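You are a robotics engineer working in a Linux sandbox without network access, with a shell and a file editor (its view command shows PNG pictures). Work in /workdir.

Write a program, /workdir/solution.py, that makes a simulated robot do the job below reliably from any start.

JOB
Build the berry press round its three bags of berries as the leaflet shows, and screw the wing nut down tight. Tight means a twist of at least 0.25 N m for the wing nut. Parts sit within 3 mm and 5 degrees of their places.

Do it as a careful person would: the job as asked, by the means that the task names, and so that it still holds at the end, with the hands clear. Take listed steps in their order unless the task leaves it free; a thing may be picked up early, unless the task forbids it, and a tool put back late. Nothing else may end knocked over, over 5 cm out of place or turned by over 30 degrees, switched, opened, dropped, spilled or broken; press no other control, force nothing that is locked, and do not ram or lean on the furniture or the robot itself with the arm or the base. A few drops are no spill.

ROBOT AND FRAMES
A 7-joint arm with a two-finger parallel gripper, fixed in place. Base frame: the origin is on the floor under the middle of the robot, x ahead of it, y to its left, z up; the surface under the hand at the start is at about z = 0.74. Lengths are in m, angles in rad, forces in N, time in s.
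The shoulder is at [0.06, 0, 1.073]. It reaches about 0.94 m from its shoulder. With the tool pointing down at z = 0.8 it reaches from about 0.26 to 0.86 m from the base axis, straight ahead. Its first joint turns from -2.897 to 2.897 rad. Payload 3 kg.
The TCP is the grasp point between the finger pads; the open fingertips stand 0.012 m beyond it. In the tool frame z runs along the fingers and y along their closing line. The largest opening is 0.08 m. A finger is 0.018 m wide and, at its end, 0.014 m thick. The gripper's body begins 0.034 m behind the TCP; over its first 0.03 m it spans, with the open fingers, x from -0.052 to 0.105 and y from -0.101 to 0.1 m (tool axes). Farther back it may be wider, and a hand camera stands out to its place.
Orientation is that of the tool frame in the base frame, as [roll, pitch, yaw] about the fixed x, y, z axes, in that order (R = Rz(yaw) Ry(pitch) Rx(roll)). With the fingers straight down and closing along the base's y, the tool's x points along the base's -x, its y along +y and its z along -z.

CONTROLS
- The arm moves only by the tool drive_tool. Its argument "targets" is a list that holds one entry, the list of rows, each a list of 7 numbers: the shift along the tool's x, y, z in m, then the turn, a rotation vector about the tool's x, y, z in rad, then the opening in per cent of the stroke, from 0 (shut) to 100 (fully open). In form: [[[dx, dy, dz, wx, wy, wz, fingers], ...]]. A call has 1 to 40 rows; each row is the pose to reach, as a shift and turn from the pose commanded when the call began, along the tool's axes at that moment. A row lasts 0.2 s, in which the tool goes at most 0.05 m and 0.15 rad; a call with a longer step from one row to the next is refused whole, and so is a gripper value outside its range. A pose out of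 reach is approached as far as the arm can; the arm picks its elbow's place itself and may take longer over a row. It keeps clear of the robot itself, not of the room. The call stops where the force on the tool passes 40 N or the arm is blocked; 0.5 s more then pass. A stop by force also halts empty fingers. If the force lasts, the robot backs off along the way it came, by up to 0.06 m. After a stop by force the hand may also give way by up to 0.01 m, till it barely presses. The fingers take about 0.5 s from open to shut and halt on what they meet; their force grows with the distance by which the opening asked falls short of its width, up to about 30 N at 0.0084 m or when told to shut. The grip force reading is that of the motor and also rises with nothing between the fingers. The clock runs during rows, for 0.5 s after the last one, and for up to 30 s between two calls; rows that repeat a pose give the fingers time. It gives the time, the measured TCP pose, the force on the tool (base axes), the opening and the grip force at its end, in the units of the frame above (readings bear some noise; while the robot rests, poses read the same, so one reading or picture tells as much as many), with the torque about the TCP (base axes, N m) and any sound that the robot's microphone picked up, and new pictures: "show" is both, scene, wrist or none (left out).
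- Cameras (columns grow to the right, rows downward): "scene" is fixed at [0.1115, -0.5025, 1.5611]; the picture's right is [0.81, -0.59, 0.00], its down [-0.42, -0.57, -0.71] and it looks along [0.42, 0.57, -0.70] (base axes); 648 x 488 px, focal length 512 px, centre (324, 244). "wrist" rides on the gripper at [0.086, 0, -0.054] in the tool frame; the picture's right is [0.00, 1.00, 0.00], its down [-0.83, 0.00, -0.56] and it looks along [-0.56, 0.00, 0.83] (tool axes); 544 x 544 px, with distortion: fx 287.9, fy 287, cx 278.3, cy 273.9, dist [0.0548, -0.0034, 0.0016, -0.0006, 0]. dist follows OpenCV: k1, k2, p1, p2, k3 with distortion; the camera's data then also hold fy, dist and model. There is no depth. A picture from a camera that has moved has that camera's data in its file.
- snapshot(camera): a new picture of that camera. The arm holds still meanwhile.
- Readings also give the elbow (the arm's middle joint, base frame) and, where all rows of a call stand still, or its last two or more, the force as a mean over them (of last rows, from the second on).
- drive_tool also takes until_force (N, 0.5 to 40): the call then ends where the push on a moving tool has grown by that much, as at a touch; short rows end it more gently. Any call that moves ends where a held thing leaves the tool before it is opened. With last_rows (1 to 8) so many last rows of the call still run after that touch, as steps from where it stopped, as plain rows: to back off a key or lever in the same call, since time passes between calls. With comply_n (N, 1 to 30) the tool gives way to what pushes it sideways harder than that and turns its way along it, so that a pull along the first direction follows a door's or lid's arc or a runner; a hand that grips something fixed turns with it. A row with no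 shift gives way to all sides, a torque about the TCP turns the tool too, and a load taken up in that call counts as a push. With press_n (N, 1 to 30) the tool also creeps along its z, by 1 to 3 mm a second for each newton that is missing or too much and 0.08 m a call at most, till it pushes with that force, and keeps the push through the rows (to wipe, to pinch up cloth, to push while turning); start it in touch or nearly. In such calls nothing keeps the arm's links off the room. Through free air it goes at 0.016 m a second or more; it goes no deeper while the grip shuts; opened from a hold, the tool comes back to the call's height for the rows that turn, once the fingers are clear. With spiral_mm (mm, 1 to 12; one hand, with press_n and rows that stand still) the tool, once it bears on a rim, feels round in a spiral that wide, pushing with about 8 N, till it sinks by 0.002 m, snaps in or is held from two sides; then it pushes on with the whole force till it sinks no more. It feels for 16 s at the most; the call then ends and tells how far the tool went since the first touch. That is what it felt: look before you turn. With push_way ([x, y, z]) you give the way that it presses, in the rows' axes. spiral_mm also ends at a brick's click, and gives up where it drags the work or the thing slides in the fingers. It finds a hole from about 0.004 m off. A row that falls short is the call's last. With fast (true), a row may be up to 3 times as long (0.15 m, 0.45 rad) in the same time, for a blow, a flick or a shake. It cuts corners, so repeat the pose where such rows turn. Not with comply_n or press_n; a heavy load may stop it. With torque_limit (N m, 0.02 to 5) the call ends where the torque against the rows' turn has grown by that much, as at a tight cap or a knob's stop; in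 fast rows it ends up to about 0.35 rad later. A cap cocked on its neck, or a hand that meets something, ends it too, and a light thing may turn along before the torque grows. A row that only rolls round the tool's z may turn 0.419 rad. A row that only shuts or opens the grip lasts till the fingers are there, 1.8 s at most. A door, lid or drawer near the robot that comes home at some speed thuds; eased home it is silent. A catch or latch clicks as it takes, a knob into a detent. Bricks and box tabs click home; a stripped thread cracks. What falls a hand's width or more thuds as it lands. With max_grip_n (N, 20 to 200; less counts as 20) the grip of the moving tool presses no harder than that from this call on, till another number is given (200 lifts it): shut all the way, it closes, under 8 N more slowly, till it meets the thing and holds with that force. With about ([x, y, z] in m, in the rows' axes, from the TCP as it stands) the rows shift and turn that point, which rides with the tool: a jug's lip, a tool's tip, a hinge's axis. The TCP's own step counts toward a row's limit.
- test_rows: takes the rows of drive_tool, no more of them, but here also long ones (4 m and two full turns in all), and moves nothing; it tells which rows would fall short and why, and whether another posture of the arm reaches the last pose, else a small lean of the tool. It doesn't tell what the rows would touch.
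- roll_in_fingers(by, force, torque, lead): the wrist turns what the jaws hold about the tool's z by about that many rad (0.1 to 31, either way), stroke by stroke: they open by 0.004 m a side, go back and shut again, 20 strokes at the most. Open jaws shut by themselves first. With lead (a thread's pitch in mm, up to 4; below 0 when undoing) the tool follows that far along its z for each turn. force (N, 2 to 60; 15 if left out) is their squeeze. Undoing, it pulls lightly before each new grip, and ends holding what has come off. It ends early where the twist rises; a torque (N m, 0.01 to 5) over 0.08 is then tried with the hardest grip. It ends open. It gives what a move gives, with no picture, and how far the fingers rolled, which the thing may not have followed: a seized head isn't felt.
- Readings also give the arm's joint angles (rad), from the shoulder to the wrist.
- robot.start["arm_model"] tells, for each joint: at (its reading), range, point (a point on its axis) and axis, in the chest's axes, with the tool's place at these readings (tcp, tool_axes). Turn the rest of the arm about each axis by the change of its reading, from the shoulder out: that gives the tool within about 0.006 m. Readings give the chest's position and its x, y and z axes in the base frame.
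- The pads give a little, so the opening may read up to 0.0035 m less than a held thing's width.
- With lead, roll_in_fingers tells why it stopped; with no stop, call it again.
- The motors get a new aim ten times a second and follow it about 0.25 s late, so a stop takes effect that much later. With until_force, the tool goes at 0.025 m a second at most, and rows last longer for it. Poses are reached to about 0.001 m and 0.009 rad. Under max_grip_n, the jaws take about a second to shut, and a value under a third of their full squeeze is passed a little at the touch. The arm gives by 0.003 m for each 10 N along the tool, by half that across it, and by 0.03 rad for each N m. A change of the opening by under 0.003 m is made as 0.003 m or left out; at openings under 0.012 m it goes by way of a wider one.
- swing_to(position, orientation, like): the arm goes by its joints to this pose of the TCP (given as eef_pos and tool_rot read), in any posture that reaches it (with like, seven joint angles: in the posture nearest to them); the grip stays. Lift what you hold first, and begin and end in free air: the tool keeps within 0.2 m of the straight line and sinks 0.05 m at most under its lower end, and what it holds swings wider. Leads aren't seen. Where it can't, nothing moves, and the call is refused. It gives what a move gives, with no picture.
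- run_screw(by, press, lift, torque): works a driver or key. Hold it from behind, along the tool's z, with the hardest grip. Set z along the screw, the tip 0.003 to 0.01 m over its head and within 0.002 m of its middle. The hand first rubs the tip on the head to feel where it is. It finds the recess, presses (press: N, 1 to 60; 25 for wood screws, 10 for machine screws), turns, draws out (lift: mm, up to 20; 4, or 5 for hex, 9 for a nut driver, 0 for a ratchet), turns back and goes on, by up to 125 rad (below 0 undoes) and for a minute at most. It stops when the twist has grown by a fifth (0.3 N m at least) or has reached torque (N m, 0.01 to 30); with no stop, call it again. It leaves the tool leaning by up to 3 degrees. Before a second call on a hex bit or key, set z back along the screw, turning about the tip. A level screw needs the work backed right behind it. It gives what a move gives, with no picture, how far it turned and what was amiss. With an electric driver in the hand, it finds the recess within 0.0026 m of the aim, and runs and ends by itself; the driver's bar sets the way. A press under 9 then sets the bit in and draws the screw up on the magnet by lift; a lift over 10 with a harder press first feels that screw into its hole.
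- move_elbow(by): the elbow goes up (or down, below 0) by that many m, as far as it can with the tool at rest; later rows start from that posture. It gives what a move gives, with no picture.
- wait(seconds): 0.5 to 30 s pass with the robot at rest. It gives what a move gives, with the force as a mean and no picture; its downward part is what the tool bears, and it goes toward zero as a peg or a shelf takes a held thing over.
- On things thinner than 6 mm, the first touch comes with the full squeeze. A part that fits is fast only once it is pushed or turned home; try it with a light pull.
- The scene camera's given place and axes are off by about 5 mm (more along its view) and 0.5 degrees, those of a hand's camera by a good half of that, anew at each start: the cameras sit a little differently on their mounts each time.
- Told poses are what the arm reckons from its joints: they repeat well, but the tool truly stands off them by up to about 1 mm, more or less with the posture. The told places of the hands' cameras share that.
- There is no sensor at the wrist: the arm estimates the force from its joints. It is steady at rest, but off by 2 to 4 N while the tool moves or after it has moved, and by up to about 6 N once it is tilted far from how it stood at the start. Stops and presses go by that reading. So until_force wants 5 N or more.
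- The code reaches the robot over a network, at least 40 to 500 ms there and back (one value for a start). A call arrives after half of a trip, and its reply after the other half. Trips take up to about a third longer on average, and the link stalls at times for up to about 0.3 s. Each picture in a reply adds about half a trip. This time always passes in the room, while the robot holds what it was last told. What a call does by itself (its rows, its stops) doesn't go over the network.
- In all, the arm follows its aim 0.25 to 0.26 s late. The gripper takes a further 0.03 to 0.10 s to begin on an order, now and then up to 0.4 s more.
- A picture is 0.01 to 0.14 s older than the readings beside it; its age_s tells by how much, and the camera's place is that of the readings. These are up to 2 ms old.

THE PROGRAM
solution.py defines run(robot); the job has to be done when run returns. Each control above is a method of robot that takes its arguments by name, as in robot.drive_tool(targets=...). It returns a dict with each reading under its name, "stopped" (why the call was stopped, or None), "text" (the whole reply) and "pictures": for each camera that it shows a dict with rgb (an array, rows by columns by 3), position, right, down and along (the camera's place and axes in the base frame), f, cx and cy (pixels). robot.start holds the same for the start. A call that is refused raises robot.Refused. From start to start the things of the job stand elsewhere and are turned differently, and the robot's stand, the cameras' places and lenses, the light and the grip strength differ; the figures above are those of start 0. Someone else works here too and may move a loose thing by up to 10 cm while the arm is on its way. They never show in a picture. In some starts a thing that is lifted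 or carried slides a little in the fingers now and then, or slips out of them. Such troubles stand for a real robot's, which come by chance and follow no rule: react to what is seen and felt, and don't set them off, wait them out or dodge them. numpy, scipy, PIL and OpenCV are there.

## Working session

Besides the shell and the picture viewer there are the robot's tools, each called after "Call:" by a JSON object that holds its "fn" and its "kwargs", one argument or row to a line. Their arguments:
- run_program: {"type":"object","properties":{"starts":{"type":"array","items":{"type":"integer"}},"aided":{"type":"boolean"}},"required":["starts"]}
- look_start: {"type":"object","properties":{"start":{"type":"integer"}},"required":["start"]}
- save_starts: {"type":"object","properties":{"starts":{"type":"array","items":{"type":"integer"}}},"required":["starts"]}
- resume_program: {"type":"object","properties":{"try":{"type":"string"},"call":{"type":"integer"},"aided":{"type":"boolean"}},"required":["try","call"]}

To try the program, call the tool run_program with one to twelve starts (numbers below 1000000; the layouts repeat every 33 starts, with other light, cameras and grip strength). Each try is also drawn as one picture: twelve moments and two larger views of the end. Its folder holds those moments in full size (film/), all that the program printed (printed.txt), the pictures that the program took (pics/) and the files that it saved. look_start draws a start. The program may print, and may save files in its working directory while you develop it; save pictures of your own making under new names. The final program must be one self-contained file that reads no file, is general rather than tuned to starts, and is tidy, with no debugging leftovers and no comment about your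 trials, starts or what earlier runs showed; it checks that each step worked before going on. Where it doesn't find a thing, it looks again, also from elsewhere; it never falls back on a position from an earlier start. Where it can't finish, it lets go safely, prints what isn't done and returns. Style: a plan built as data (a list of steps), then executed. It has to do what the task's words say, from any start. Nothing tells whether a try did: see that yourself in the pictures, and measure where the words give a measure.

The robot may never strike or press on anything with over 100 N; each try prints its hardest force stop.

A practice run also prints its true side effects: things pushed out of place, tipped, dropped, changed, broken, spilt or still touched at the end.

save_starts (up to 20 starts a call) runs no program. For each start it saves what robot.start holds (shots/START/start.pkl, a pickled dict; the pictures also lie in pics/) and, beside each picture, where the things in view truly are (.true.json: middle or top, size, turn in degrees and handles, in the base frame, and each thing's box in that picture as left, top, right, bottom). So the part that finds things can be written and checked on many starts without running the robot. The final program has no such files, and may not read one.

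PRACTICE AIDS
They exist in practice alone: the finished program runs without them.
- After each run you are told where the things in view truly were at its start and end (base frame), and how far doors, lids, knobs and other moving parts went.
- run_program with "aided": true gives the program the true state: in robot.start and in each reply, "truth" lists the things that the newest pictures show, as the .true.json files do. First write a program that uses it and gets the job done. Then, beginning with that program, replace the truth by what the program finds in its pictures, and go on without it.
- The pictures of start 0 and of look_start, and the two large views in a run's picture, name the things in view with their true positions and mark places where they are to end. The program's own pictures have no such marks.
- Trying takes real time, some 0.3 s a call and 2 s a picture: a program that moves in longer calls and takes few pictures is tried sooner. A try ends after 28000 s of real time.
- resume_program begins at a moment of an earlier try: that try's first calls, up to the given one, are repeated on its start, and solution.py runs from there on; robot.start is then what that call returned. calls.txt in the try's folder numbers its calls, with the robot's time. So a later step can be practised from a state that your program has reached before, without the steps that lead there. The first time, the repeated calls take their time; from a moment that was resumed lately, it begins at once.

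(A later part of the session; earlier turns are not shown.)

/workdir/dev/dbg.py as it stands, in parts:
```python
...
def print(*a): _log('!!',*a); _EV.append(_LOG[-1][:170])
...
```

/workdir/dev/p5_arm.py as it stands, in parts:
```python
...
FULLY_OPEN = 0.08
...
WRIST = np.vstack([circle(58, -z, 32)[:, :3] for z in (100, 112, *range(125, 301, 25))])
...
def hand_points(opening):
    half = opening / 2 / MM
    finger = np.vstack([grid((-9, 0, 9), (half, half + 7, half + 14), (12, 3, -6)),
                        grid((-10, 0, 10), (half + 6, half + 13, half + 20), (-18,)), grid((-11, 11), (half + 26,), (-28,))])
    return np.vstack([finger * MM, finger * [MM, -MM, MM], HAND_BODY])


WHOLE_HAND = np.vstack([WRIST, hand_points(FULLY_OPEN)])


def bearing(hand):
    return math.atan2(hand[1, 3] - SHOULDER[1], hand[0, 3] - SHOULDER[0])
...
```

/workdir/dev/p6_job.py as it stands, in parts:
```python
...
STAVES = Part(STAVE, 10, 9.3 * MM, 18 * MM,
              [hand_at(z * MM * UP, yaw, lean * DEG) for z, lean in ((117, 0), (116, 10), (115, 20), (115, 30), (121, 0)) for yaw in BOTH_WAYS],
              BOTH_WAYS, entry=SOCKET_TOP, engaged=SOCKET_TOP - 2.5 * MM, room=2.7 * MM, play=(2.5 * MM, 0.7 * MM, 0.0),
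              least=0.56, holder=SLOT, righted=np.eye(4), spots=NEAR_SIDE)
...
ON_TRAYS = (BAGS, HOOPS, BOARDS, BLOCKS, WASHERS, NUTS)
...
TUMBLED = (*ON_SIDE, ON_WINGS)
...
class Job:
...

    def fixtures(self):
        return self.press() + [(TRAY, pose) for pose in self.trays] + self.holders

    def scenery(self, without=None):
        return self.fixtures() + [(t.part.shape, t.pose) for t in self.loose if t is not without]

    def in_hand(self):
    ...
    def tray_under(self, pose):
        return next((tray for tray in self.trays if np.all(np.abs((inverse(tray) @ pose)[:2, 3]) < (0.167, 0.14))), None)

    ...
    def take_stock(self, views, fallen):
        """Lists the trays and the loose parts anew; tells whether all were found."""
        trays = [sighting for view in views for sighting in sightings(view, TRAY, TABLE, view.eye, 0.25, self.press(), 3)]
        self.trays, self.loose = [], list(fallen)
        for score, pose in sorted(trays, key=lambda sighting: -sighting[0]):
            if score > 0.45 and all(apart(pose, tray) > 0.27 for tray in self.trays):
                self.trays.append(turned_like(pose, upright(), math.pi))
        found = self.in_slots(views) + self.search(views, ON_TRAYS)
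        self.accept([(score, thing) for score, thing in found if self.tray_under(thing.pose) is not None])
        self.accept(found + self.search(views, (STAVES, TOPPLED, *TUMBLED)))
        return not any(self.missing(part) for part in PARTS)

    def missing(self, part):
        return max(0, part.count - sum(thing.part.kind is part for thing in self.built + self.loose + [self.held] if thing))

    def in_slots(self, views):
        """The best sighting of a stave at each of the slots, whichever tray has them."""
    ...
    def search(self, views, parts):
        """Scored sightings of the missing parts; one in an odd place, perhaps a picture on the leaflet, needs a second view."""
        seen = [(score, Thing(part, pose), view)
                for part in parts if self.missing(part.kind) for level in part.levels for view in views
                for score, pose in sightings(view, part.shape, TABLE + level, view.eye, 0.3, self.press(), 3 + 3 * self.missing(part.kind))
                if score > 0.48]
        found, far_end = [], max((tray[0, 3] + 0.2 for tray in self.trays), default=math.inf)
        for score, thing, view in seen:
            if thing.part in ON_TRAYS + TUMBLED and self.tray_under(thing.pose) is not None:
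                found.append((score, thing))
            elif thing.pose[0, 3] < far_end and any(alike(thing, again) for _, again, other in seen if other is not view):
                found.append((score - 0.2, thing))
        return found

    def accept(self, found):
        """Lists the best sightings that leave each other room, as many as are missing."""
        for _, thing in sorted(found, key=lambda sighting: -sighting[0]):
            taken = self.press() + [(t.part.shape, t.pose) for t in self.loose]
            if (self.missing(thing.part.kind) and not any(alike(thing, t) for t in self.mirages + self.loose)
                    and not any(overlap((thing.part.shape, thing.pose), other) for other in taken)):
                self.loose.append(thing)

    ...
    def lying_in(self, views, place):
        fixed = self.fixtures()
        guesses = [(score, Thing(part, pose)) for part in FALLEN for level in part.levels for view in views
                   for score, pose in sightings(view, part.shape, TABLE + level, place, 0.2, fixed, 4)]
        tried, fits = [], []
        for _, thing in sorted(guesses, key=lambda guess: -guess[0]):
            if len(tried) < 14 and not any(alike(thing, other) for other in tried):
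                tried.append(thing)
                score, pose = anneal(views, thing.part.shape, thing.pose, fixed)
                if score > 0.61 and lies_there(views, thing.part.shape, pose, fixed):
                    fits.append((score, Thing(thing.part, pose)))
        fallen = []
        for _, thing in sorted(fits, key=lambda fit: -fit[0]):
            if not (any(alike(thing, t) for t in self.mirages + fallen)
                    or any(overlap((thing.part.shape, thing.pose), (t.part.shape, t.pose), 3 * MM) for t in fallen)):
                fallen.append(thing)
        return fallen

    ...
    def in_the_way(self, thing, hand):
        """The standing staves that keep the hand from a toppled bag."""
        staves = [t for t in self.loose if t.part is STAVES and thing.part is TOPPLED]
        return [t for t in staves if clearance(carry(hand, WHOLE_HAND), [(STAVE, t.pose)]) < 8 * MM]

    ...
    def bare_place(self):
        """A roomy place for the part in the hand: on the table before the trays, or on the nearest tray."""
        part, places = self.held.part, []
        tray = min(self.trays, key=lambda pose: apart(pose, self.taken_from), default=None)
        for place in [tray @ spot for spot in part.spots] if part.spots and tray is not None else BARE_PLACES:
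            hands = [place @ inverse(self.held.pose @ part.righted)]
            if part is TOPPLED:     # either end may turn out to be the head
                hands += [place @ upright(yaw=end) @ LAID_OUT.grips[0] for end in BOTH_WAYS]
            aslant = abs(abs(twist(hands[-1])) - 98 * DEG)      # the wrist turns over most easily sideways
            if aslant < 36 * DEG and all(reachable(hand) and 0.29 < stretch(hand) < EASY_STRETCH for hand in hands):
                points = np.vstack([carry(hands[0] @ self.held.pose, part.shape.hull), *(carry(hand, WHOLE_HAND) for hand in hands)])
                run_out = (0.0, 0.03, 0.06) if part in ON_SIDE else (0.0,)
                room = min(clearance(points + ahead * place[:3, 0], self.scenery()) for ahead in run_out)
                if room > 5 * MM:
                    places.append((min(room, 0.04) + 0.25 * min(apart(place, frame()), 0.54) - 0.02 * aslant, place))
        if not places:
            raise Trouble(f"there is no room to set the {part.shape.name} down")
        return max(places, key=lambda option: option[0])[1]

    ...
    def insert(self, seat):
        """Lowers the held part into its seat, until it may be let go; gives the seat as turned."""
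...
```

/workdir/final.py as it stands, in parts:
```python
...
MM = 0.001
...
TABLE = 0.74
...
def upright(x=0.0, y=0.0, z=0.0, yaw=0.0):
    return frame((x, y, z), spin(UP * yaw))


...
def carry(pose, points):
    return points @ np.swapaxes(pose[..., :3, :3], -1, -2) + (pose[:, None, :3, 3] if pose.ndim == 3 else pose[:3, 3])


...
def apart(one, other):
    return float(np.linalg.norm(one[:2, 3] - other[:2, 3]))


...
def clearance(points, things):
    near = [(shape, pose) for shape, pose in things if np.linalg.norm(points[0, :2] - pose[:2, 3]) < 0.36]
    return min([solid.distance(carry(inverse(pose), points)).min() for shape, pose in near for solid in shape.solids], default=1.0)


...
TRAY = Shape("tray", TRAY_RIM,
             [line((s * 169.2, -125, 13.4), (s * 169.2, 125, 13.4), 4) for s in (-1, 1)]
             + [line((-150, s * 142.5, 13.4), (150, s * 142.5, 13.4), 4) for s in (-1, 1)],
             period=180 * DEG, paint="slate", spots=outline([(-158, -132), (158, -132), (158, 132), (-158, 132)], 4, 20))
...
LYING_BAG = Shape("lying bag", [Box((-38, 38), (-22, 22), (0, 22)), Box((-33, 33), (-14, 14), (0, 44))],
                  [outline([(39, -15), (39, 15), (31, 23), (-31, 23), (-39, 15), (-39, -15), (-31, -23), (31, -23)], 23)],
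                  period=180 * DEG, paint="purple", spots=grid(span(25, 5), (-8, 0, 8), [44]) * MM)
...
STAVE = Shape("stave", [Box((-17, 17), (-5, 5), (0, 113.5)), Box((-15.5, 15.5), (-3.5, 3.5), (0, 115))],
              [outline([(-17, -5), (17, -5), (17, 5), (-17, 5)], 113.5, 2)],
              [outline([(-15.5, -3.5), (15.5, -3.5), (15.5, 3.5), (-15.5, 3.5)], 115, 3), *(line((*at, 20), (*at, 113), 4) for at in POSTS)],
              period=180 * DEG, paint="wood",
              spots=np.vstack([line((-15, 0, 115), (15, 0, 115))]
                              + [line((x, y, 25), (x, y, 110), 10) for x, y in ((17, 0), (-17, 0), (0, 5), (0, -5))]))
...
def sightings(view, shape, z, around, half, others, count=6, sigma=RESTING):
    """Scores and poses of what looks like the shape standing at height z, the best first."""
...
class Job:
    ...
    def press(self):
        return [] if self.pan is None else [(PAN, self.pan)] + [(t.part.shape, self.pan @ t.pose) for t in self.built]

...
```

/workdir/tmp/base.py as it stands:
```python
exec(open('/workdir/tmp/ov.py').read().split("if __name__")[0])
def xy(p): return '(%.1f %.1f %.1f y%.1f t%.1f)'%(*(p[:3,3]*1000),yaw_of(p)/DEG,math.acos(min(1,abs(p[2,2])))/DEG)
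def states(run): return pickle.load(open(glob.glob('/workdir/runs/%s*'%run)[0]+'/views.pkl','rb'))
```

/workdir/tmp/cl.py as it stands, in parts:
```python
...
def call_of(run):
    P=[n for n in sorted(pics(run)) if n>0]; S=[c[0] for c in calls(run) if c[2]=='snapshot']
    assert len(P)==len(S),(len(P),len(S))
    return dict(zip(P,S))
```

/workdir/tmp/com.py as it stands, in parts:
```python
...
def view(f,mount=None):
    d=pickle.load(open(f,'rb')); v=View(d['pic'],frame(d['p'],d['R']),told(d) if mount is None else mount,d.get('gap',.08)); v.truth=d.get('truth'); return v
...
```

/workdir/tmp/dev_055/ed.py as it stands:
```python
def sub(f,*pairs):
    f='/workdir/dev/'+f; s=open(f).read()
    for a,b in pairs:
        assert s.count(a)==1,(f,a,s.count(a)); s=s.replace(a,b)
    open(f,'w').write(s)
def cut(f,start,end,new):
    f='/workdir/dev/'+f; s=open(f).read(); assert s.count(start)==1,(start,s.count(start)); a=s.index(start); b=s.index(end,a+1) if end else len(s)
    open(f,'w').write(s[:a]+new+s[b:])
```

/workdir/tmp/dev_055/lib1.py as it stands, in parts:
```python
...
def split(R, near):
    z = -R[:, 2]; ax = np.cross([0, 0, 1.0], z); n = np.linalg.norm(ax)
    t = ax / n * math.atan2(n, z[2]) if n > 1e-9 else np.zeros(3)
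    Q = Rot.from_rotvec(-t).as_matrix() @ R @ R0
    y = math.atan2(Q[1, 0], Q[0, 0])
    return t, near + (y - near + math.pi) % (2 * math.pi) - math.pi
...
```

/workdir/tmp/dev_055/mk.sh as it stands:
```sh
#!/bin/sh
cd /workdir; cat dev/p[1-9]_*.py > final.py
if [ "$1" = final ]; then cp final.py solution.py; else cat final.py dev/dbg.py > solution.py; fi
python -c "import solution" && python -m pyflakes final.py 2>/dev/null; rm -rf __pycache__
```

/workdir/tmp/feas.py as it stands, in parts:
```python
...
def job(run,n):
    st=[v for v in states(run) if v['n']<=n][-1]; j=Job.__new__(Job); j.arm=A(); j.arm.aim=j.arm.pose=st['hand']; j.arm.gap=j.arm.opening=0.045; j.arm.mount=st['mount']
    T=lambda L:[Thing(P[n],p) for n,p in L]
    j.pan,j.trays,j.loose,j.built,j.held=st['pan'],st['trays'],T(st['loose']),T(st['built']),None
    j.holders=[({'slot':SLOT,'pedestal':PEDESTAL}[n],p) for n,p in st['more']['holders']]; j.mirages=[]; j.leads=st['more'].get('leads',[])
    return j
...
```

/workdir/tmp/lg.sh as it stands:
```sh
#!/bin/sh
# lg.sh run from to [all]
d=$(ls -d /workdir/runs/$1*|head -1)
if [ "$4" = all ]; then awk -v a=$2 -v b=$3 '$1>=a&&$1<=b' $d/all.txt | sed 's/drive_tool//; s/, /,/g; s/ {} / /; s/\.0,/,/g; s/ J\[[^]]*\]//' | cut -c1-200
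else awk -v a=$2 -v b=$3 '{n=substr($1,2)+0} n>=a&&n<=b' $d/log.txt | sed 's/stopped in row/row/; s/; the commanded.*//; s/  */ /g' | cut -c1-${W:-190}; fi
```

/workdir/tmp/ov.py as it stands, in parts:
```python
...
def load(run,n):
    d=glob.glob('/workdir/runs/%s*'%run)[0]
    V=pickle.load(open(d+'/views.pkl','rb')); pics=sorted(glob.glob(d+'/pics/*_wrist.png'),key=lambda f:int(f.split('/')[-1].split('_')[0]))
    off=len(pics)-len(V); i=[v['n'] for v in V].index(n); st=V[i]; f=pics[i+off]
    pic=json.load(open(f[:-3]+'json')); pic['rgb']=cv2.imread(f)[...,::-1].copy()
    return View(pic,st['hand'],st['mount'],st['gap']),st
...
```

```bash
cd /workdir; W=210 tmp/lg.sh 056_start5 42 140 | grep -v "anneal 0.[0-5]\|tri .* 0\.[0-3]\|track\|held" | cut -c1-230| head -50; echo; W=200 tmp/lg.sh 056_start5 386 490 | grep -v "anneal 0.[0-5]\|tri .* 0\.[0-3]" | head -60
```

```text
[42 123s] !! DROP bag up 120 aside 0
[42 123s] !! stand bag 1 between the ribs: the bag slipped out of the fingers
[50 139s] close False bag (686.4 581.1 744.0 y-0.0 t0.0) hand (666.9 542.4 955.0 y-117.0 t11.5)
[50 139s] !! stand bag 1 between the ribs: the bag is not where it was seen
[56 153s] stock False pan (575.6 199.3 740.0 y11.3 t0.0) trays ['(637.8 -132.9 740.0 y5.6 t0.0)', '(575.0 493.2 740.0 y-0.5 t0.0)'] ['hoop(700 -82 744)', 'washer(636 -229 752)', 'board(540 -80 744)', 'block(720
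[72 195s] stock False pan (575.6 199.3 740.0 y11.3 t0.0) trays ['(637.8 -132.9 740.0 y5.6 t0.0)', '(575.0 493.2 740.0 y-0.5 t0.0)'] ['washer(636 -228 752)', 'hoop(701 -81 744)', 'block(721 -217 744)', 'board(54
[76 233s] tri bag 0.72 (683.4 491.0 743.0 y0.0 t0.8)
[76 233s] close True bag (683.5 491.7 744.0 y-0.0 t0.0) hand (685.0 491.9 883.0 y-19.9 t13.0)
[80 242s] took bag (683.5 491.7 813.0 y-20.0 t13.0) gap 45.1
[88 254s] stop {'until_force': 9.0} [0.5867, 0.2326, 0.8455] F [-1.9, -0.1, 1.6] T [0.06, -0.25, -0.01] gap 0.0451 row 11: touch
[88 258s] in (0.2 0.7 0.3 y-0.1 t0.1) F [-1.9, -0.1, 1.6]
[91 262s] STEP stand bag 2 between the ribs
[95 268s] tri bag 0.72 (684.4 402.6 744.3 y0.0 t0.1)
[95 268s] close True bag (684.3 402.6 744.0 y0.0 t0.0) hand (684.4 403.2 882.6 y-50.0 t13.1)
[99 277s] took bag (684.3 402.6 813.0 y-50.0 t13.0) gap 45.5
[104 288s] in (0.3 -0.1 0.4 y-0.0 t0.2) F [-0.6, -0.3, -0.6]
[107 292s] STEP stand bag 3 between the ribs
[113 303s] stock False pan (575.4 199.2 740.0 y11.4 t0.0) trays ['(637.7 -132.6 740.0 y5.6 t0.0)', '(575.5 493.5 740.0 y-0.5 t0.0)'] ['hoop(700 -81 744)', 'washer(636 -228 752)', 'board(540 -80 744)', 'block(72
[129 346s] stock False pan (575.4 199.2 740.0 y11.4 t0.0) trays ['(637.7 -132.6 740.0 y5.6 t0.0)', '(575.5 493.5 740.0 y-0.5 t0.0)'] ['hoop(701 -81 744)', 'washer(636 -228 752)', 'block(721 -217 744)', 'board(5
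[129 346s] !! stand bag 3 between the ribs: no bag is to be seen

[387 1074s] stop {} [0.5868, 0.386, 1.001] F [-1.7, -0.2, 0.4] T [0.16, -0.13, -0.01] gap 0.0141 ['heard: thud']
[388 1076s] !! DROP stave up 140 aside 2
[388 1076s] !! stand stave 3 in its socket: the stave slipped out of the fingers
[396 1094s] tri stave 0.46 (536.7 304.2 719.9 y34.5 t3.3)
[396 1094s] close False stave (587.1 388.3 744.0 y179.6 t0.0) hand (587.7 387.2 960.6 y-123.8 t0.1)
[396 1094s] !! stand stave 3 in its socket: the stave is not where it was seen
[400 1103s] stop {'position': [0.46430243719858444, 0.29417603450193675, 1.153], 'orientation': [-3.141592653589793, 2.220446049250313e-16, -2.5125733204171388], 'like': [0.6290193331726541, 0.2, 0.0,
[404 1116s] anneal 0.96 (436.1 408.3 743.0 y80.9 t0.0) -> (436.2 408.4 743.2 y80.9 t0.0)
[404 1116s] anneal 0.96 (445.6 402.5 759.0 y80.8 t0.0) -> (436.2 408.4 743.2 y80.9 t0.0)
[404 1116s] anneal 0.62 (443.9 407.9 744.0 y80.6 t0.0) -> (439.1 406.5 721.7 y81.2 t32.2)
[404 1116s] anneal 0.95 (440.6 437.5 743.0 y80.7 t0.0) -> (436.1 408.4 743.2 y80.9 t0.1)
[404 1116s] anneal 0.96 (451.7 434.6 759.0 y81.0 t0.0) -> (436.2 408.4 743.2 y81.0 t0.0)
[410 1160s] stock False pan (576.0 199.3 740.0 y11.3 t0.0) trays ['(635.3 -132.7 740.0 y5.6 t0.0)', '(576.9 488.3 740.0 y-0.6 t0.0)'] ['fallen stave0(436 408 743)', 'hoop(700 -81 744)', 'washer(636 -2
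[426 1202s] stock False pan (576.0 199.3 740.0 y11.3 t0.0) trays ['(638.9 -133.1 740.0 y5.5 t0.0)', '(576.9 488.3 740.0 y-0.6 t0.0)'] ['fallen stave0(436 408 743)', 'washer(636 -229 752)', 'hoop(701 -
[430 1240s] tri stave 0.82 (500.8 489.1 744.2 y-0.8 t0.3)
[430 1240s] tri stave 0.40 (517.9 487.3 749.2 y176.5 t0.9)
[430 1240s] close True stave (501.4 489.5 744.0 y-0.7 t0.0) hand (501.9 489.5 930.4 y179.3 t0.1)
[434 1247s] stop {} [0.5015, 0.4893, 0.8858] F [0.1, -0.3, 0.5] T [0.07, -0.02, -0.03] gap 0.0 row 3: the held thing left the tool
[434 1248s] !! stand stave 3 in its socket: the stave slipped out of the fingers
[442 1266s] tri stave 0.78 (502.3 539.4 744.8 y-0.8 t3.8)
[442 1266s] tri stave 0.78 (586.1 437.4 744.6 y-0.5 t4.4)
[442 1266s] close True stave (502.3 539.6 744.8 y-1.0 t3.9) hand (502.0 488.7 960.6 y-112.1 t0.1)
[446 1273s] tri stave 0.75 (502.6 540.2 743.9 y179.5 t4.0)
[446 1273s] tri stave 0.75 (502.6 540.2 743.9 y-0.5 t4.0)
[446 1273s] close True stave (502.6 540.2 743.9 y-0.5 t4.0) hand (502.2 531.5 931.3 y179.0 t4.0)
[450 1282s] took stave (502.2 532.1 860.6 y179.5 t4.0) gap 9.2
[452 1285s] track stave held 0.88 n 73 [-0. 0.2 -0.2] [ 0.3 -0.1 0. ]
[452 1285s] held (0.9 -0.5 116.3 y-179.9 t0.5)
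[452 1285s] track pan 0.86 n 560 [ 0.1 -0. -0. ] [0. 0. 0.1]
[454 1289s] track pan 0.85 n 407 [-0.7 0.3 -0. ] [-0. -0. -0.1]
[456 1293s] in (0.2 -0.1 8.6 y-0.0 t0.2) F [0.2, 0.8, 0.5]
[459 1297s] track pan 0.86 n 512 [ 0.1 -0.3 -0. ] [ 0. -0. 0.]
[459 1297s] track stave 0.90 n 118 [-0.3 -0. 0.8] [-0.1 0. -0.1]
[459 1297s] STEP stand stave 4 in its socket
[463 1303s] tri stave 0.52 (583.6 444.2 743.4 y0.3 t1.9)
[463 1303s] tri stave 0.40 (573.9 443.9 746.3 y4.0 t2.1)
[467 1316s] tri stave 0.69 (586.6 437.2 744.4 y179.5 t4.5)
[467 1316s] close True stave (586.5 437.3 744.2 y-0.5 t4.5) hand (587.2 445.4 960.2 y-119.6 t0.1)
[473 1335s] !! stand stave 4 in its socket: the fingers missed the stave
[481 1353s] tri stave 0.90 (586.5 441.5 744.3 y-0.5 t4.0)
[481 1353s] tri stave 0.66 (503.4 593.6 744.1 y-0.6 t0.5)
[481 1353s] close True stave (586.5 441.2 744.4 y179.3 t4.1) hand (502.4 531.8 960.1 y-109.9 t0.0)
[485 1361s] tri stave 0.87 (594.6 448.2 742.6 y0.9 t3.8)
[485 1361s] tri stave 0.43 (575.4 447.7 743.0 y1.0 t2.5)
[485 1361s] close True stave (594.6 448.2 742.6 y-179.1 t3.8) hand (587.2 449.8 930.8 y179.2 t3.9)
[489 1369s] !! stand stave 4 in its socket: the fingers missed the stave
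```

```bash
cd /workdir; tmp/lg.sh 056_start5 468 473 all; python tmp/ov.py 056_start5 tmp/o.png 436r 440r 463 467 475 485; W=900 tmp/lg.sh 056_start5 426 426 | grep stock
```

```text
468 1320.7  n14 last[-0.7,1.2,29.3,4.2,2.3,60.8,34.1] -> [586.3,446.4,930.6] rpy[4.4,0.3,-0.6] F[-0.2,-0.5,0.9] T[-0.03,-0.03,0.09] gap 0.0270 
469 1322.8  n7 last[0.1,4.1,52.4,0,0,-0,34.1] -> [586.7,446.7,878.0] rpy[4.4,0.3,-0.6] F[0.7,-0.1,0.4] T[0.09,0.29,0.06] gap 0.0270 
470 1325.1  n7 last[0,1.3,17.1,-0,0,-0,34.1] {'until_force': 10} -> [587,444.9,861.5] rpy[4.5,0.3,-0.6] F[-0.5,-3.7,2.7] T[-0.23,0.01,0.0] gap 0.0278 
471 1331.0  n2 last[0,0,0,0,0,0,0.0] -> [587.3,444.6,862.5] rpy[5.4,0.4,-0.6] F[0.5,-3.9,5.2] T[-0.72,0.12,0.05] gap 0.0226 
472 1333.2  n2 last[0,0,0,0,0,0,34.1] -> [586.8,444,863.2] rpy[6.2,0.5,-0.4] F[-0.3,-0.9,1.8] T[0.15,0.01,-0.02] gap 0.0266 
473 1334.7  n4 last[-0.1,-3.9,-49.8,0,0,0,34.1] -> [586.6,446.4,911.3] rpy[4.7,0,-0.5] F[-0.5,-0.7,0.6] T[-0.05,-0.06,0.07] gap 0.0266 
[426 1202s] stock False pan (576.0 199.3 740.0 y11.3 t0.0) trays ['(638.9 -133.1 740.0 y5.5 t0.0)', '(576.9 488.3 740.0 y-0.6 t0.0)'] ['fallen stave0(436 408 743)', 'washer(636 -229 752)', 'hoop(701 -82 744)', 'block(721 -218 744)', 'board(540 -81 744)', 'nut(550 -217 744)', 'stave(501 489 744)', 'stave(504 590 744)', 'stave(502 532 744)', 'stave(587 446 744)']
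```

View /workdir/tmp/o.png

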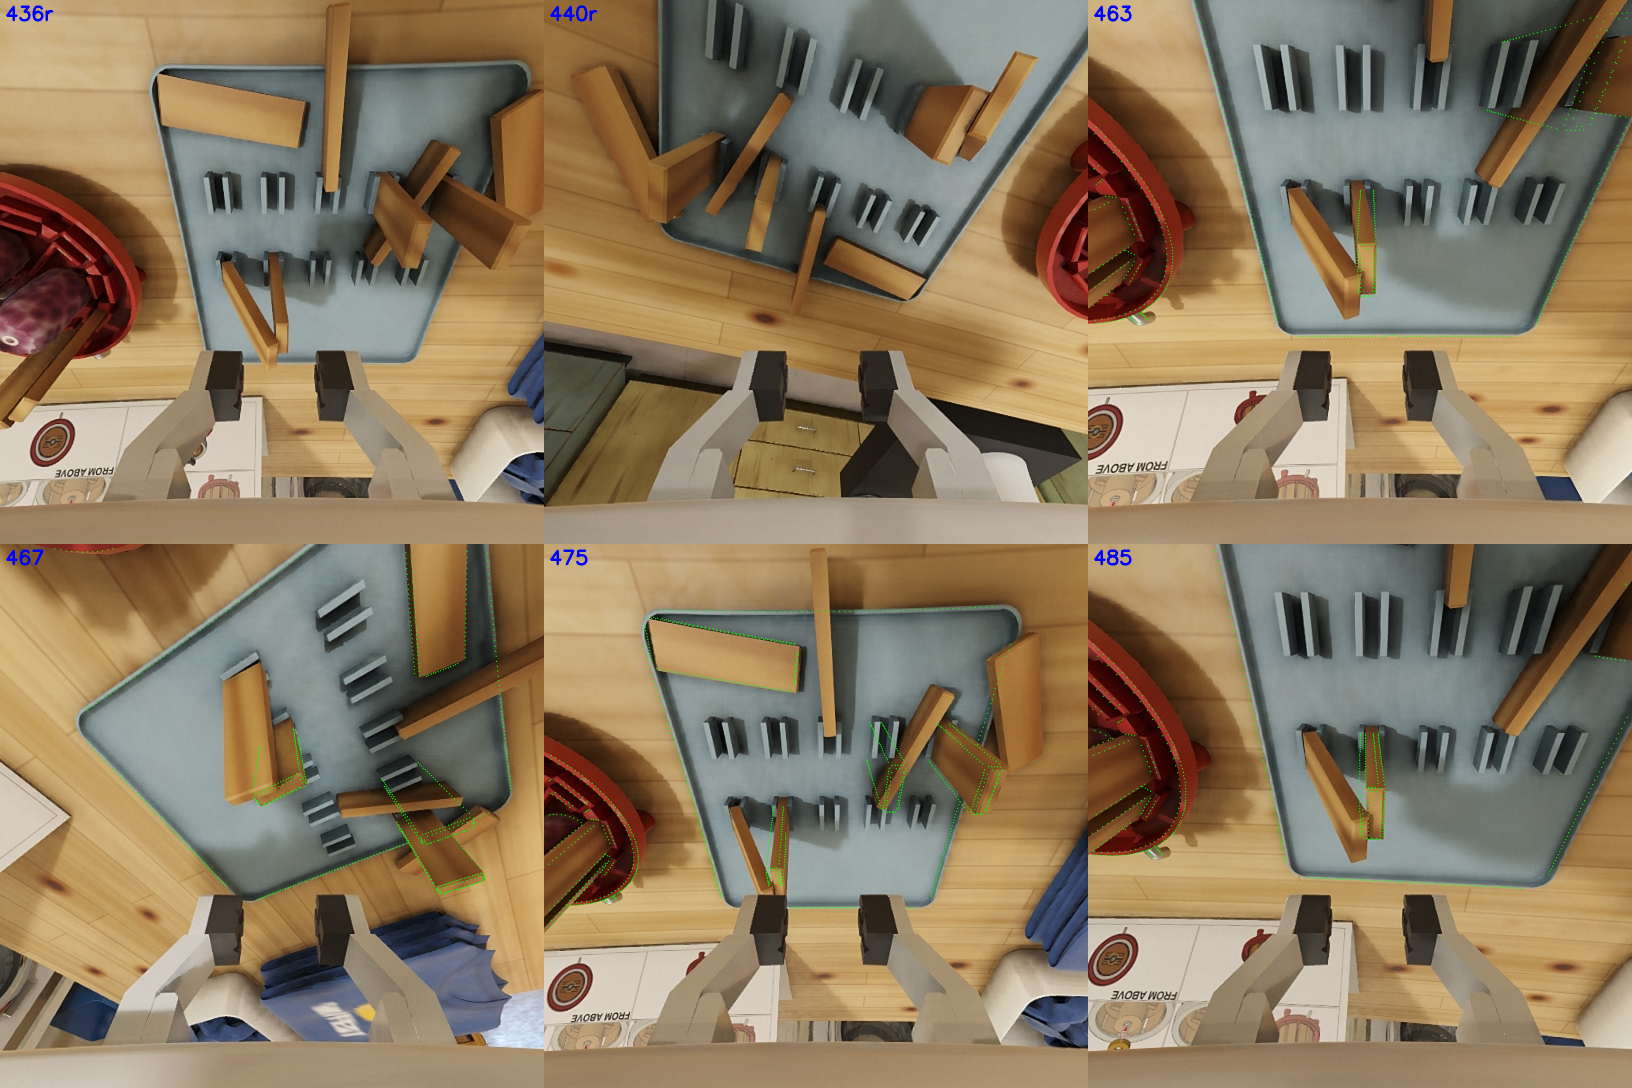

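```bash
cd /workdir; W=150 tmp/lg.sh 056_start5 129 386 | grep -v "anneal 0.[0-5]\|tri \|track\|held (\|close True" | cut -c1-150 | head -60; python tmp/ov.py 056_start5 tmp/o.png 50r 52r 54r
```

```text
[129 346s] stock False pan (575.4 199.2 740.0 y11.4 t0.0) trays ['(637.7 -132.6 740.0 y5.6 t0.0)', '(575.5 493.5 740.0 y-0.5 t0.0)'] ['hoop(701 -81 74
[129 346s] !! stand bag 3 between the ribs: no bag is to be seen
[141 433s] stock False pan (575.4 199.2 740.0 y11.4 t0.0) trays ['(635.4 -133.0 740.0 y5.5 t0.0)', '(578.2 493.5 740.0 y-0.5 t0.0)'] ['washer(636 -229
[153 468s] stop {'position': [0.4920134103178485, 0.2517228899117882, 1.153], 'orientation': [-3.141592653589793, 2.220446049250313e-16, -2.6140104430
[159 482s] stock False pan (575.4 199.2 740.0 y11.4 t0.0) trays ['(639.0 -132.6 740.0 y5.5 t0.0)', '(578.2 493.5 740.0 y-0.5 t0.0)'] ['washer(637 -228
[159 482s] !! stand bag 3 between the ribs: no bag is to be seen
[165 527s] anneal 0.82 (573.9 322.5 743.0 y-1.3 t0.0) -> (600.3 350.1 732.2 y-0.2 t56.1)
[165 527s] anneal 0.61 (581.4 315.3 759.0 y177.4 t0.0) -> (591.6 327.8 772.8 y179.6 t62.0)
[165 527s] anneal 0.68 (582.0 197.0 744.0 y10.9 t0.0) -> (585.1 196.2 741.6 y7.8 t7.1)
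[165 527s] anneal 0.64 (566.4 316.0 759.0 y1.7 t0.0) -> (596.8 325.9 772.3 y0.3 t68.6)
[165 527s] anneal 0.74 (581.5 326.0 743.0 y176.4 t0.0) -> (581.1 344.0 740.5 y179.4 t63.5)
[165 527s] anneal 0.72 (569.5 328.7 744.0 y8.5 t0.0) -> (588.1 309.7 748.6 y1.9 t69.1)
[171 570s] stock False pan (575.4 199.2 740.0 y11.4 t0.0) trays ['(635.2 -133.2 740.0 y5.5 t0.0)', '(578.8 493.0 740.0 y-0.5 t0.0)'] ['hoop(700 -82 74
[187 614s] stock True pan (575.4 199.2 740.0 y11.4 t0.0) trays ['(638.9 -132.9 740.0 y5.6 t0.0)', '(578.8 493.0 740.0 y-0.5 t0.0)'] ['hoop(701 -82 744
[189 650s] down True lying bag3 (633.9 610.0 744.0 y150.1 t0.0)
[197 666s] took stave (587.7 492.4 861.0 y-0.2 t0.0) gap 9.2
[202 678s] stop {'until_force': 7} [0.4524, 0.5935, 0.8611] F [-0.6, 0.1, 1.7] T [-0.16, -0.08, 0.01] gap 0.0092 row 6: touch
[205 685s] stood (451.6 594.1 744.0 y139.5 t0.0)
[207 694s] down True lying bag3 (634.2 610.7 744.0 y148.0 t0.0)
[218 714s] took stave (588.8 542.7 861.0 y-1.1 t0.0) gap 9.2
[223 721s] stop {'until_force': 7} [0.4524, 0.4692, 0.8643] F [-0.4, 0.2, 1.1] T [0.02, -0.06, -0.09] gap 0.0089 row 6: touch
[226 728s] stood (450.6 469.1 744.0 y-10.5 t0.0)
[228 732s] down True lying bag3 (634.0 610.8 744.0 y147.9 t0.0)
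[236 747s] took stave (590.7 592.7 860.0 y-1.3 t10.0) gap 9.2
[241 754s] stop {'until_force': 7} [0.4533, 0.57, 0.872] F [0.2, -0.6, 2.2] T [0.08, 0.12, 0.06] gap 0.0092 row 4: touch
[244 761s] stood (451.4 569.1 744.0 y159.5 t0.0)
[246 765s] down True lying bag3 (634.0 610.2 744.0 y149.0 t0.0)
[251 779s] took lying bag3 (632.5 609.4 770.6 y-5.4 t25.9) gap 54.8
[255 793s] stop {'until_force': 7} [0.3031, 0.401, 0.7634] F [-1.1, -1.8, 1.5] T [0.19, 0.06, 0.24] gap 0.0511 row 7: touch
[258 801s] stood (300.0 400.0 740.0 y-40.0 t0.0)
[262 815s] ring 0.95 (300.4 399.6 740.0 y-23.2 t0.0)
[264 825s] ring 0.26 (300.4 399.6 740.0 y156.8 t0.0)
[264 825s] down True lying bag2 (300.4 399.6 740.0 y-23.2 t0.0)
[271 845s] took lying bag2 (319.9 391.3 765.7 y-23.2 t25.0) gap 45.5
[275 854s] stop {'until_force': 7} [0.2977, 0.451, 0.8062] F [-0.7, 1.7, -0.4] T [-0.09, -0.05, -0.29] gap 0.0451 row 3: touch
[278 862s] stood (300.0 450.0 740.0 y-20.0 t0.0)
[286 878s] took bag (303.5 447.9 809.0 y-20.0 t13.0) gap 45.1
[289 882s] !! DROP bag up 68 aside 0
[289 882s] !! stand bag 3 between the ribs: the bag slipped out of the fingers
[299 900s] took bag (303.2 447.8 809.0 y-20.0 t13.0) gap 45.1
[301 901s] stop {} [0.3038, 0.4473, 0.9309] F [-1.6, -0.4, -1.1] T [0.09, -0.16, 0.02] gap 0.0511 ['heard: thud']
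[302 904s] !! DROP bag up 122 aside 1
[302 904s] !! stand bag 3 between the ribs: the bag slipped out of the fingers
[310 920s] took bag (303.5 447.1 809.0 y-20.0 t13.0) gap 45.1
[316 937s] in (0.9 -0.5 1.0 y-0.1 t0.1) F [-2.5, -0.3, 6.3]
[319 941s] STEP stand stave 1 in its socket
[321 943s] stop {'position': [0.5357493970361243, 0.1538262370981105, 1.153], 'orientation': [-3.141592653589793, 2.220446049250313e-16, -2.8288677958
[329 961s] took stave (502.1 389.1 861.0 y179.4 t0.0) gap 9.2
[337 976s] in (-0.8 0.2 5.5 y0.1 t0.2) F [-2.1, -1.2, 2.0]
[340 980s] STEP stand stave 2 in its socket
[356 1016s] took stave (501.3 439.0 861.0 y179.7 t0.0) gap 9.2
[363 1029s] in (0.2 0.0 6.6 y-0.1 t0.1) F [-0.6, -0.7, 1.7]
[366 1032s] STEP stand stave 3 in its socket
[385 1072s] took stave (587.1 388.3 861.0 y179.6 t0.0) gap 9.2
```

```bash
cd /workdir; W=150 tmp/lg.sh 056_start14 336 362 | grep -v "anneal 0.[0-5]\|tri .* 0\.[0-3]"; tmp/lg.sh 056_start14 345 353 all;  echo; W=150 tmp/lg.sh 056_start15 405 465 | grep -v "anneal 0.[0-5]\|tri .* 0\.[0-3]"
```

```text
[337 620s] stock False pan (567.6 142.1 740.0 y-167.8 t0.0) trays ['(571.1 -204.6 740.0 y10.0 t0.0)', '(583.8 451.4 740.0 y-5.1 t0.0)'] ['hoop(632 -14
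[353 659s] stock True pan (567.6 142.1 740.0 y-167.8 t0.0) trays ['(584.1 451.4 740.0 y-5.1 t0.0)', '(571.1 -204.6 740.0 y10.0 t0.0)'] ['hoop(632 -148
[357 696s] tri stave 0.44 (629.3 498.1 722.8 y-1.3 t4.8)
[361 708s] close False stave (615.9 497.7 744.0 y178.4 t0.0) hand (607.4 493.0 968.2 y-118.1 t0.1)
[361 708s] !! stand stave 10 in its socket: the stave is not where it was seen
346 649.3  n14 last[283,-44,111.3,0.5,-40,10.8,100.0] -> [709.5,366.9,973.5] rpy[-0.1,22.9,127.9] F[-1.1,-2.2,2.2] T[0.29,-0.2,-0.15] gap 0.0794 
348 652.6  n13 last[17.7,67.9,-32.5,0.9,39.8,17,100.0] -> [674.1,302.7,997.1] rpy[-0.2,-17.5,111.4] F[-1,-0.1,1.7] T[0.08,-0.3,0.09] gap 0.0794 
350 655.7  n11 last[224.3,69.6,69.8,-6.3,-0.1,20.4,100.0] -> [695,58.4,997.0] rpy[-0.1,-17.2,90.3] F[0.9,-1.6,-0.5] T[0.15,-0.14,-0.02] gap 0.0794 
352 658.6  n11 last[240.8,-21,74.5,-6.3,-0,20.5,100.0] -> [716.1,-193.9,997.5] rpy[-0,-17.3,68.6] F[0.5,-2.5,-0.6] T[0.3,-0.16,0.13] gap 0.0794 

[410 850s] stop {'position': [0.46099653277492725, 0.2986666715629427, 1.153], 'orientation': [-3.141592653589793, 2.220446049250313e-16, -2.501420715
[420 870s] stock True pan (652.4 47.7 740.0 y-16.7 t0.0) trays ['(673.8 371.5 740.0 y-0.2 t0.0)', '(684.5 -284.2 740.0 y-2.2 t0.0)'] ['fallen stave1(5
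[424 908s] anneal 0.70 (529.4 372.1 751.1 y179.5 t7.8) -> (529.6 372.7 749.8 y179.5 t8.2)
[424 908s] close True fallen stave (529.6 372.7 749.8 y179.5 t8.2) hand (563.2 372.2 846.3 y-0.5 t7.9)
[428 916s] took fallen stave1 (563.5 372.4 775.3 y-0.5 t8.2) gap 10.1
[431 925s] track fallen stave held 0.92 n 57 [-2.3 0. -0.9] [-0. 2.2 -0.1]
[431 925s] held (-31.1 0.1 30.2 y-0.1 t2.2)
[433 927s] stop {'until_force': 7} [0.3287, 0.5044, 0.8292] F [0.5, -1.8, 0.9] T [-0.13, -0.04, 0.37] gap 0.0101 row 6: touch
[436 935s] stood (340.0 500.0 740.0 y160.0 t0.0)
[440 939s] tri stave 0.63 (336.9 501.3 740.6 y160.2 t0.4)
[440 939s] tri stave 0.63 (336.9 501.3 740.6 y160.2 t0.4)
[440 939s] close True stave (337.4 501.1 740.0 y160.2 t0.0) hand (340.2 499.8 926.8 y-19.9 t0.1)
[444 945s] stop {} [0.3374, 0.5008, 0.8819] F [1.1, 0.5, -1.0] T [-0.14, 0.17, -0.44] gap 0.0 row 3: the held thing left the tool
[444 946s] !! stand stave 10 in its socket: the stave slipped out of the fingers
[448 950s] tri stave 0.62 (336.5 501.2 740.5 y160.5 t0.4)
[448 950s] tri stave 0.62 (336.5 501.2 740.5 y160.6 t0.4)
[448 950s] close True stave (336.8 501.1 740.0 y160.5 t0.0) hand (337.6 500.3 926.8 y-19.9 t0.1)
[452 957s] took stave (336.8 501.1 857.0 y-19.5 t0.0) gap 9.5
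[454 958s] stop {} [0.3367, 0.5013, 0.9567] F [1.2, 0.7, -1.0] T [-0.22, 0.18, -0.36] gap 0.0143 ['heard: thud, thud']
[455 959s] stop {} [0.3366, 0.5013, 0.9567] F [1.1, 0.8, -1.0] T [-0.22, 0.18, -0.36] gap 0.0 ['heard: thud']
[455 960s] !! DROP stave up 100 aside 0
[455 960s] !! stand stave 10 in its socket: the stave slipped out of the fingers
[463 973s] close False stave (336.8 501.1 740.0 y160.5 t0.0) hand (336.1 501.4 953.5 y-99.0 t0.2)
[463 973s] !! stand stave 10 in its socket: the stave is not where it was seen
```

View /workdir/tmp/o.png

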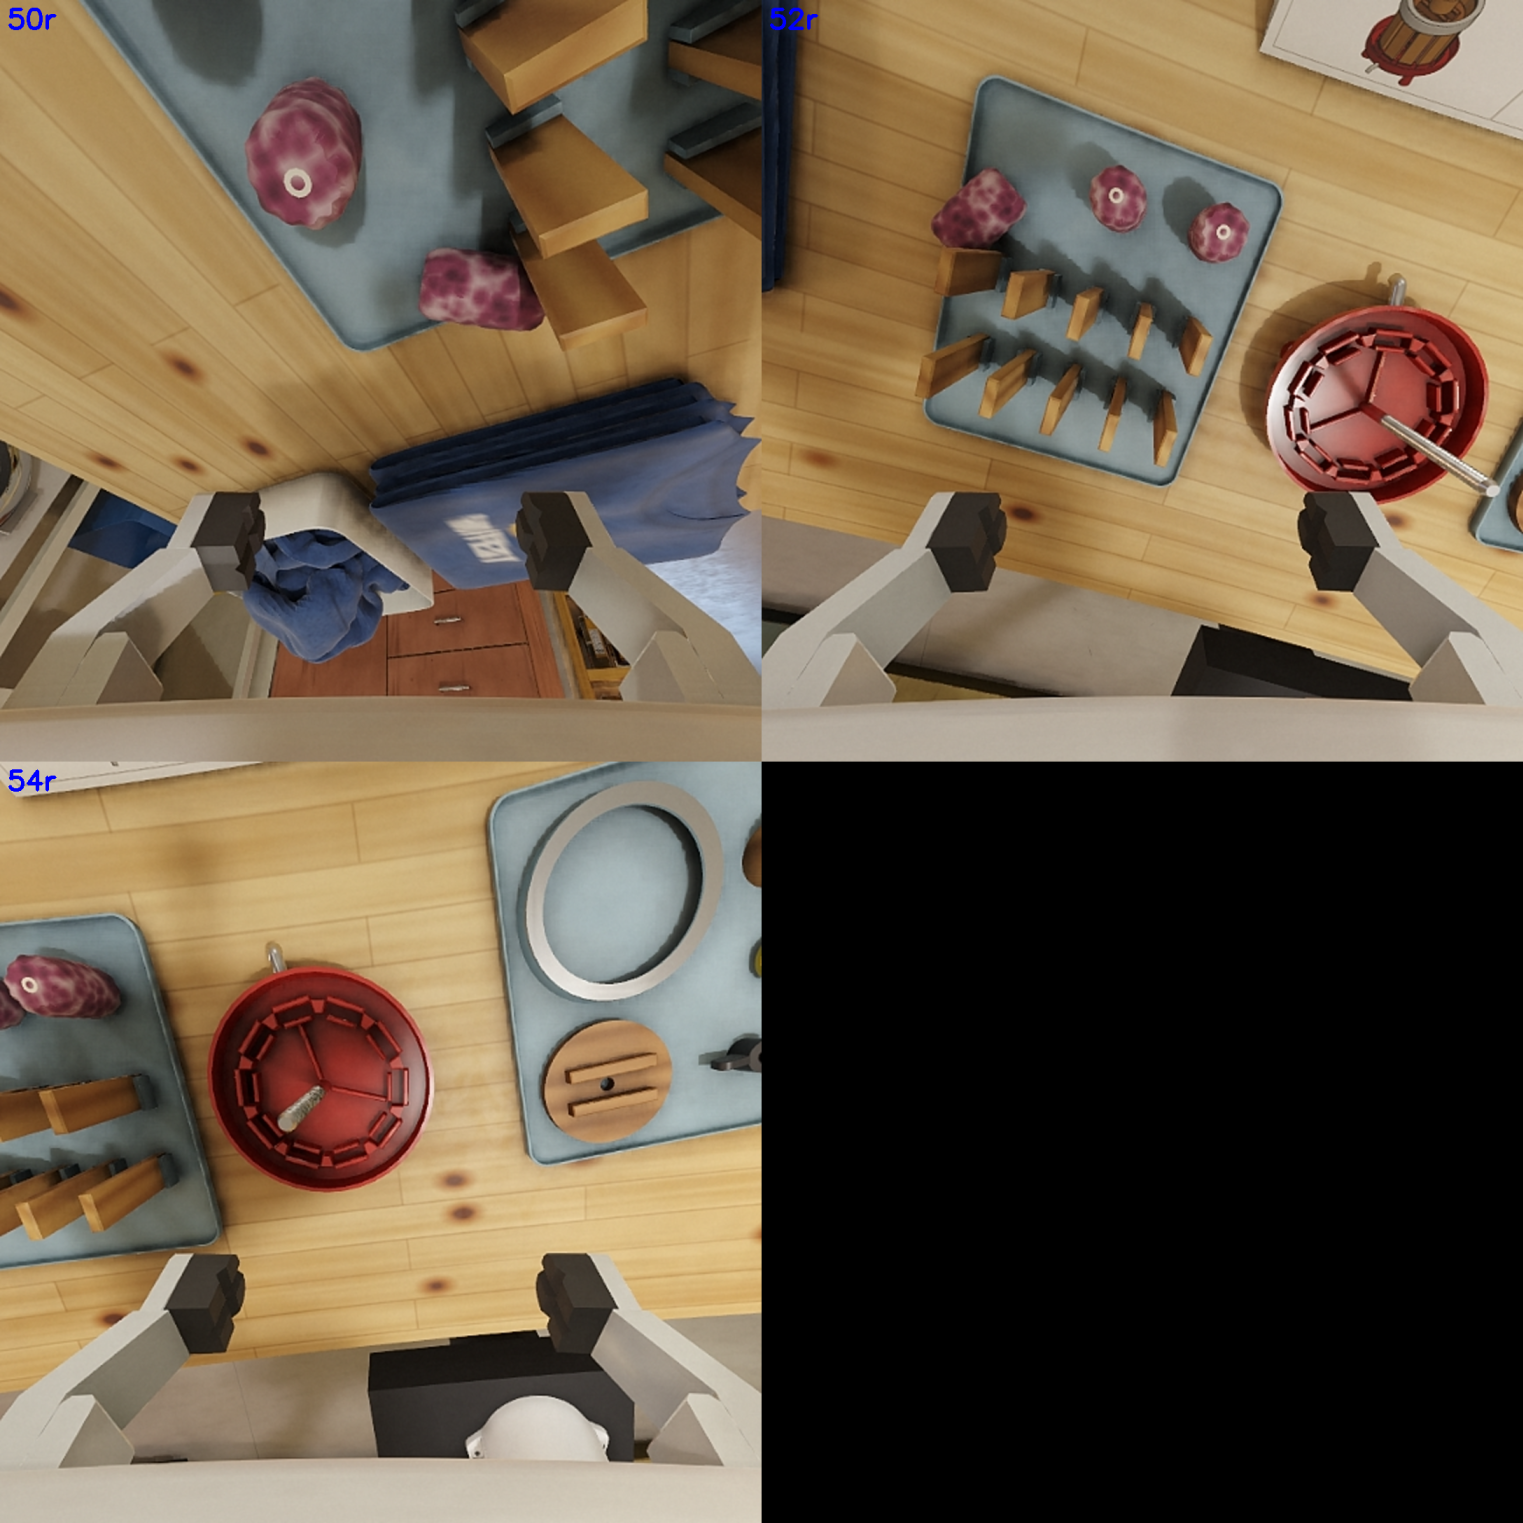

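```bash
cd /workdir; export OMP_NUM_THREADS=1; python - <<'E'
import glob,re
S=[]
for d in sorted(glob.glob('runs/0[3-5]*_start*')):
    try: L=open(d+'/log.txt').read().split('\n')
    except: continue
    for i,l in enumerate(L):
        if 'close True stave' in l:
            n=l.split()[0]; sc=[float(m.split()[4]) for m in L[max(0,i-8):i] if ' tri stave' in m and m.split()[0] in (n,'[%d'%(int(n[1:])-4))]
            nxt=''.join(L[i+1:i+4])
            if sc and max(sc)<0.68: S.append('%.2f%s %s %s'%(max(sc),'-' if 'missed' in nxt else '+' if 'held' in nxt or 'took' in nxt else '?',d[5:].replace('start',''),n))
print('; '.join(sorted(S)))
E
cat > tmp/tb.py <<'E'
exec(open('/workdir/tmp/feas.py').read().split("if __name__")[0])
j=job('056_start5',76)
ns=[v['n'] for v in states('056_start5') if 52<=v['n']<=72]
for n in ns:
    v=load('056_start5',n)[0]
    for nm,o in (('press',j.press()),('loose',j.press()+[(t.part.shape,t.pose) for t in j.loose])):
        f=[(s,p) for s,p in sightings(v,LYING_BAG,TABLE+4*MM,v.eye,0.3,o,6) if apart(p,upright(0.634,0.61))<0.03]
        if f: print(n,nm,'%.2f'%f[0][0],xy(f[0][1]))
E
python tmp/tb.py
```

```text
0.45- 055_3 [375; 0.45- 055_5 [459; 0.46- 055_5 [369; 0.46- 055_5 [383; 0.48- 055_3 [297; 0.48- 055_3 [347; 0.49- 055_3 [361; 0.49- 055_5 [400; 0.49- 055_5 [428; 0.49- 055_5 [442; 0.49- 055_5 [473; 0.49? 055_2 [349; 0.50? 055_2 [327; 0.50? 055_5 [487; 0.51- 055_5 [503; 0.52- 055_5 [414; 0.52? 037_119 [436; 0.53? 055_5 [495; 0.60- 055_2 [335; 0.60? 055_3 [389; 0.62+ 056_15 [448; 0.63+ 036_31 [288; 0.63+ 056_15 [440; 0.64+ 032_106 [78; 0.65+ 039_119 [354; 0.66+ 055_2 [519; 0.66? 032_105 [253
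52 press 0.61 (635.9 612.2 744.0 y144.7 t0.0)
52 loose 0.65 (635.7 612.0 744.0 y145.6 t0.0)
64 press 0.47 (633.8 601.7 744.0 y175.8 t0.0)
64 loose 0.47 (632.7 601.3 744.0 y175.0 t0.0)
66 loose 0.19 (649.0 585.1 744.0 y80.7 t0.0)
```

```bash
cd /workdir; export OMP_NUM_THREADS=1; python - <<'E'
import sys; sys.path.insert(0,'dev')
from ed import *
sub('p6_job.py',
('''        found = self.in_slots(views) + self.search(views, ON_TRAYS)
''','''        found = self.in_slots(views) + self.search(views, ON_TRAYS)
'''),
('''sightings(view, part.shape, TABLE + level, view.eye, 0.3, self.press(), 3 + 3 * self.missing(part.kind))''','''sightings(view, part.shape, TABLE + level, view.eye, 0.3, self.parts(), 3 + 3 * self.missing(part.kind))'''),
('''            if thing.part in ON_TRAYS + TUMBLED and self.tray_under(thing.pose) is not None:''','''            if thing.part is not STAVES and self.tray_under(thing.pose) is not None:'''),
('''            taken = self.press() + [(t.part.shape, t.pose) for t in self.loose]
''',''),
('''for other in taken)):''','''for other in self.parts())):'''),
('''    def fixtures(self):
        return self.press() + [(TRAY, pose) for pose in self.trays] + self.holders

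    def scenery(self, without=None):
        return self.fixtures() + [(t.part.shape, t.pose) for t in self.loose if t is not without]
''','''    def parts(self, without=None):
        return self.press() + [(t.part.shape, t.pose) for t in self.loose if t is not without]

    def scenery(self, without=None):
        return self.parts(without) + [(TRAY, pose) for pose in self.trays] + self.holders
'''),
('fixed = self.fixtures()','fixed = self.press() + [(TRAY, pose) for pose in self.trays] + self.holders'),
('''                points = np.vstack([carry(hands[0] @ self.held.pose, part.shape.hull), *(carry(hand, WHOLE_HAND) for hand in hands)])
''','''                points = np.vstack([carry(hands[0] @ self.held.pose, part.shape.hull), *(carry(hand, body) for hand in hands)])
'''),
('''        part, places = self.held.part, []
''','''        part, places = self.held.part, []
        body = np.vstack([WRIST, hand_points(part.width), hand_points(part.opening)])
'''),
('''        return [t for t in staves if clearance(carry(hand, WHOLE_HAND), [(STAVE, t.pose)]) < 8 * MM]''',
'''        body = carry(hand, np.vstack([WRIST, hand_points(thing.part.opening)]))
        return [t for t in staves if clearance(body, [(STAVE, t.pose)]) < 8 * MM]'''))
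sub('p5_arm.py',('''WHOLE_HAND = np.vstack([WRIST, hand_points(FULLY_OPEN)])


''',''))
E
dev/mk.sh; python - <<'E'
import cv2; print(cv2.__version__, hasattr(cv2,'createLineSegmentDetector'))
exec(open('/workdir/tmp/cl.py').read())
c=call_of('051_start138'); P=[p for p in sorted(c) if c[p]>=178][:14]; print([(p,c[p]) for p in P]); print(open('/workdir/runs/051_start138/printed.txt').read()[:700])
E
```

```text
4.12.0 True
[(214, 178), (222, 185), (224, 187), (226, 189), (228, 191), (231, 193), (234, 195), (236, 197), (238, 199), (241, 201), (243, 203), (245, 205), (247, 207), (249, 209)]
stand bag 2 between the ribs: the bag slipped out of the fingers
stand stave 5 in its socket: the stave slipped out of the fingers
stand stave 5 in its socket: the stave is not where it was seen
stand stave 5 in its socket: the stave is not where it was seen
stand stave 5 in its socket: the stave is not where it was seen
stand stave 5 in its socket: the stave does not go into its place
stand stave 5 in its socket: the stave does not go into its place
stand stave 5 in its socket: the stave does not go into its place
stand stave 5 in its socket: the stave does not go into its place
stand stave 5 in its socket: the stave does not sit in its place
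stand stave 10 in its socket: no stave is to be 
```

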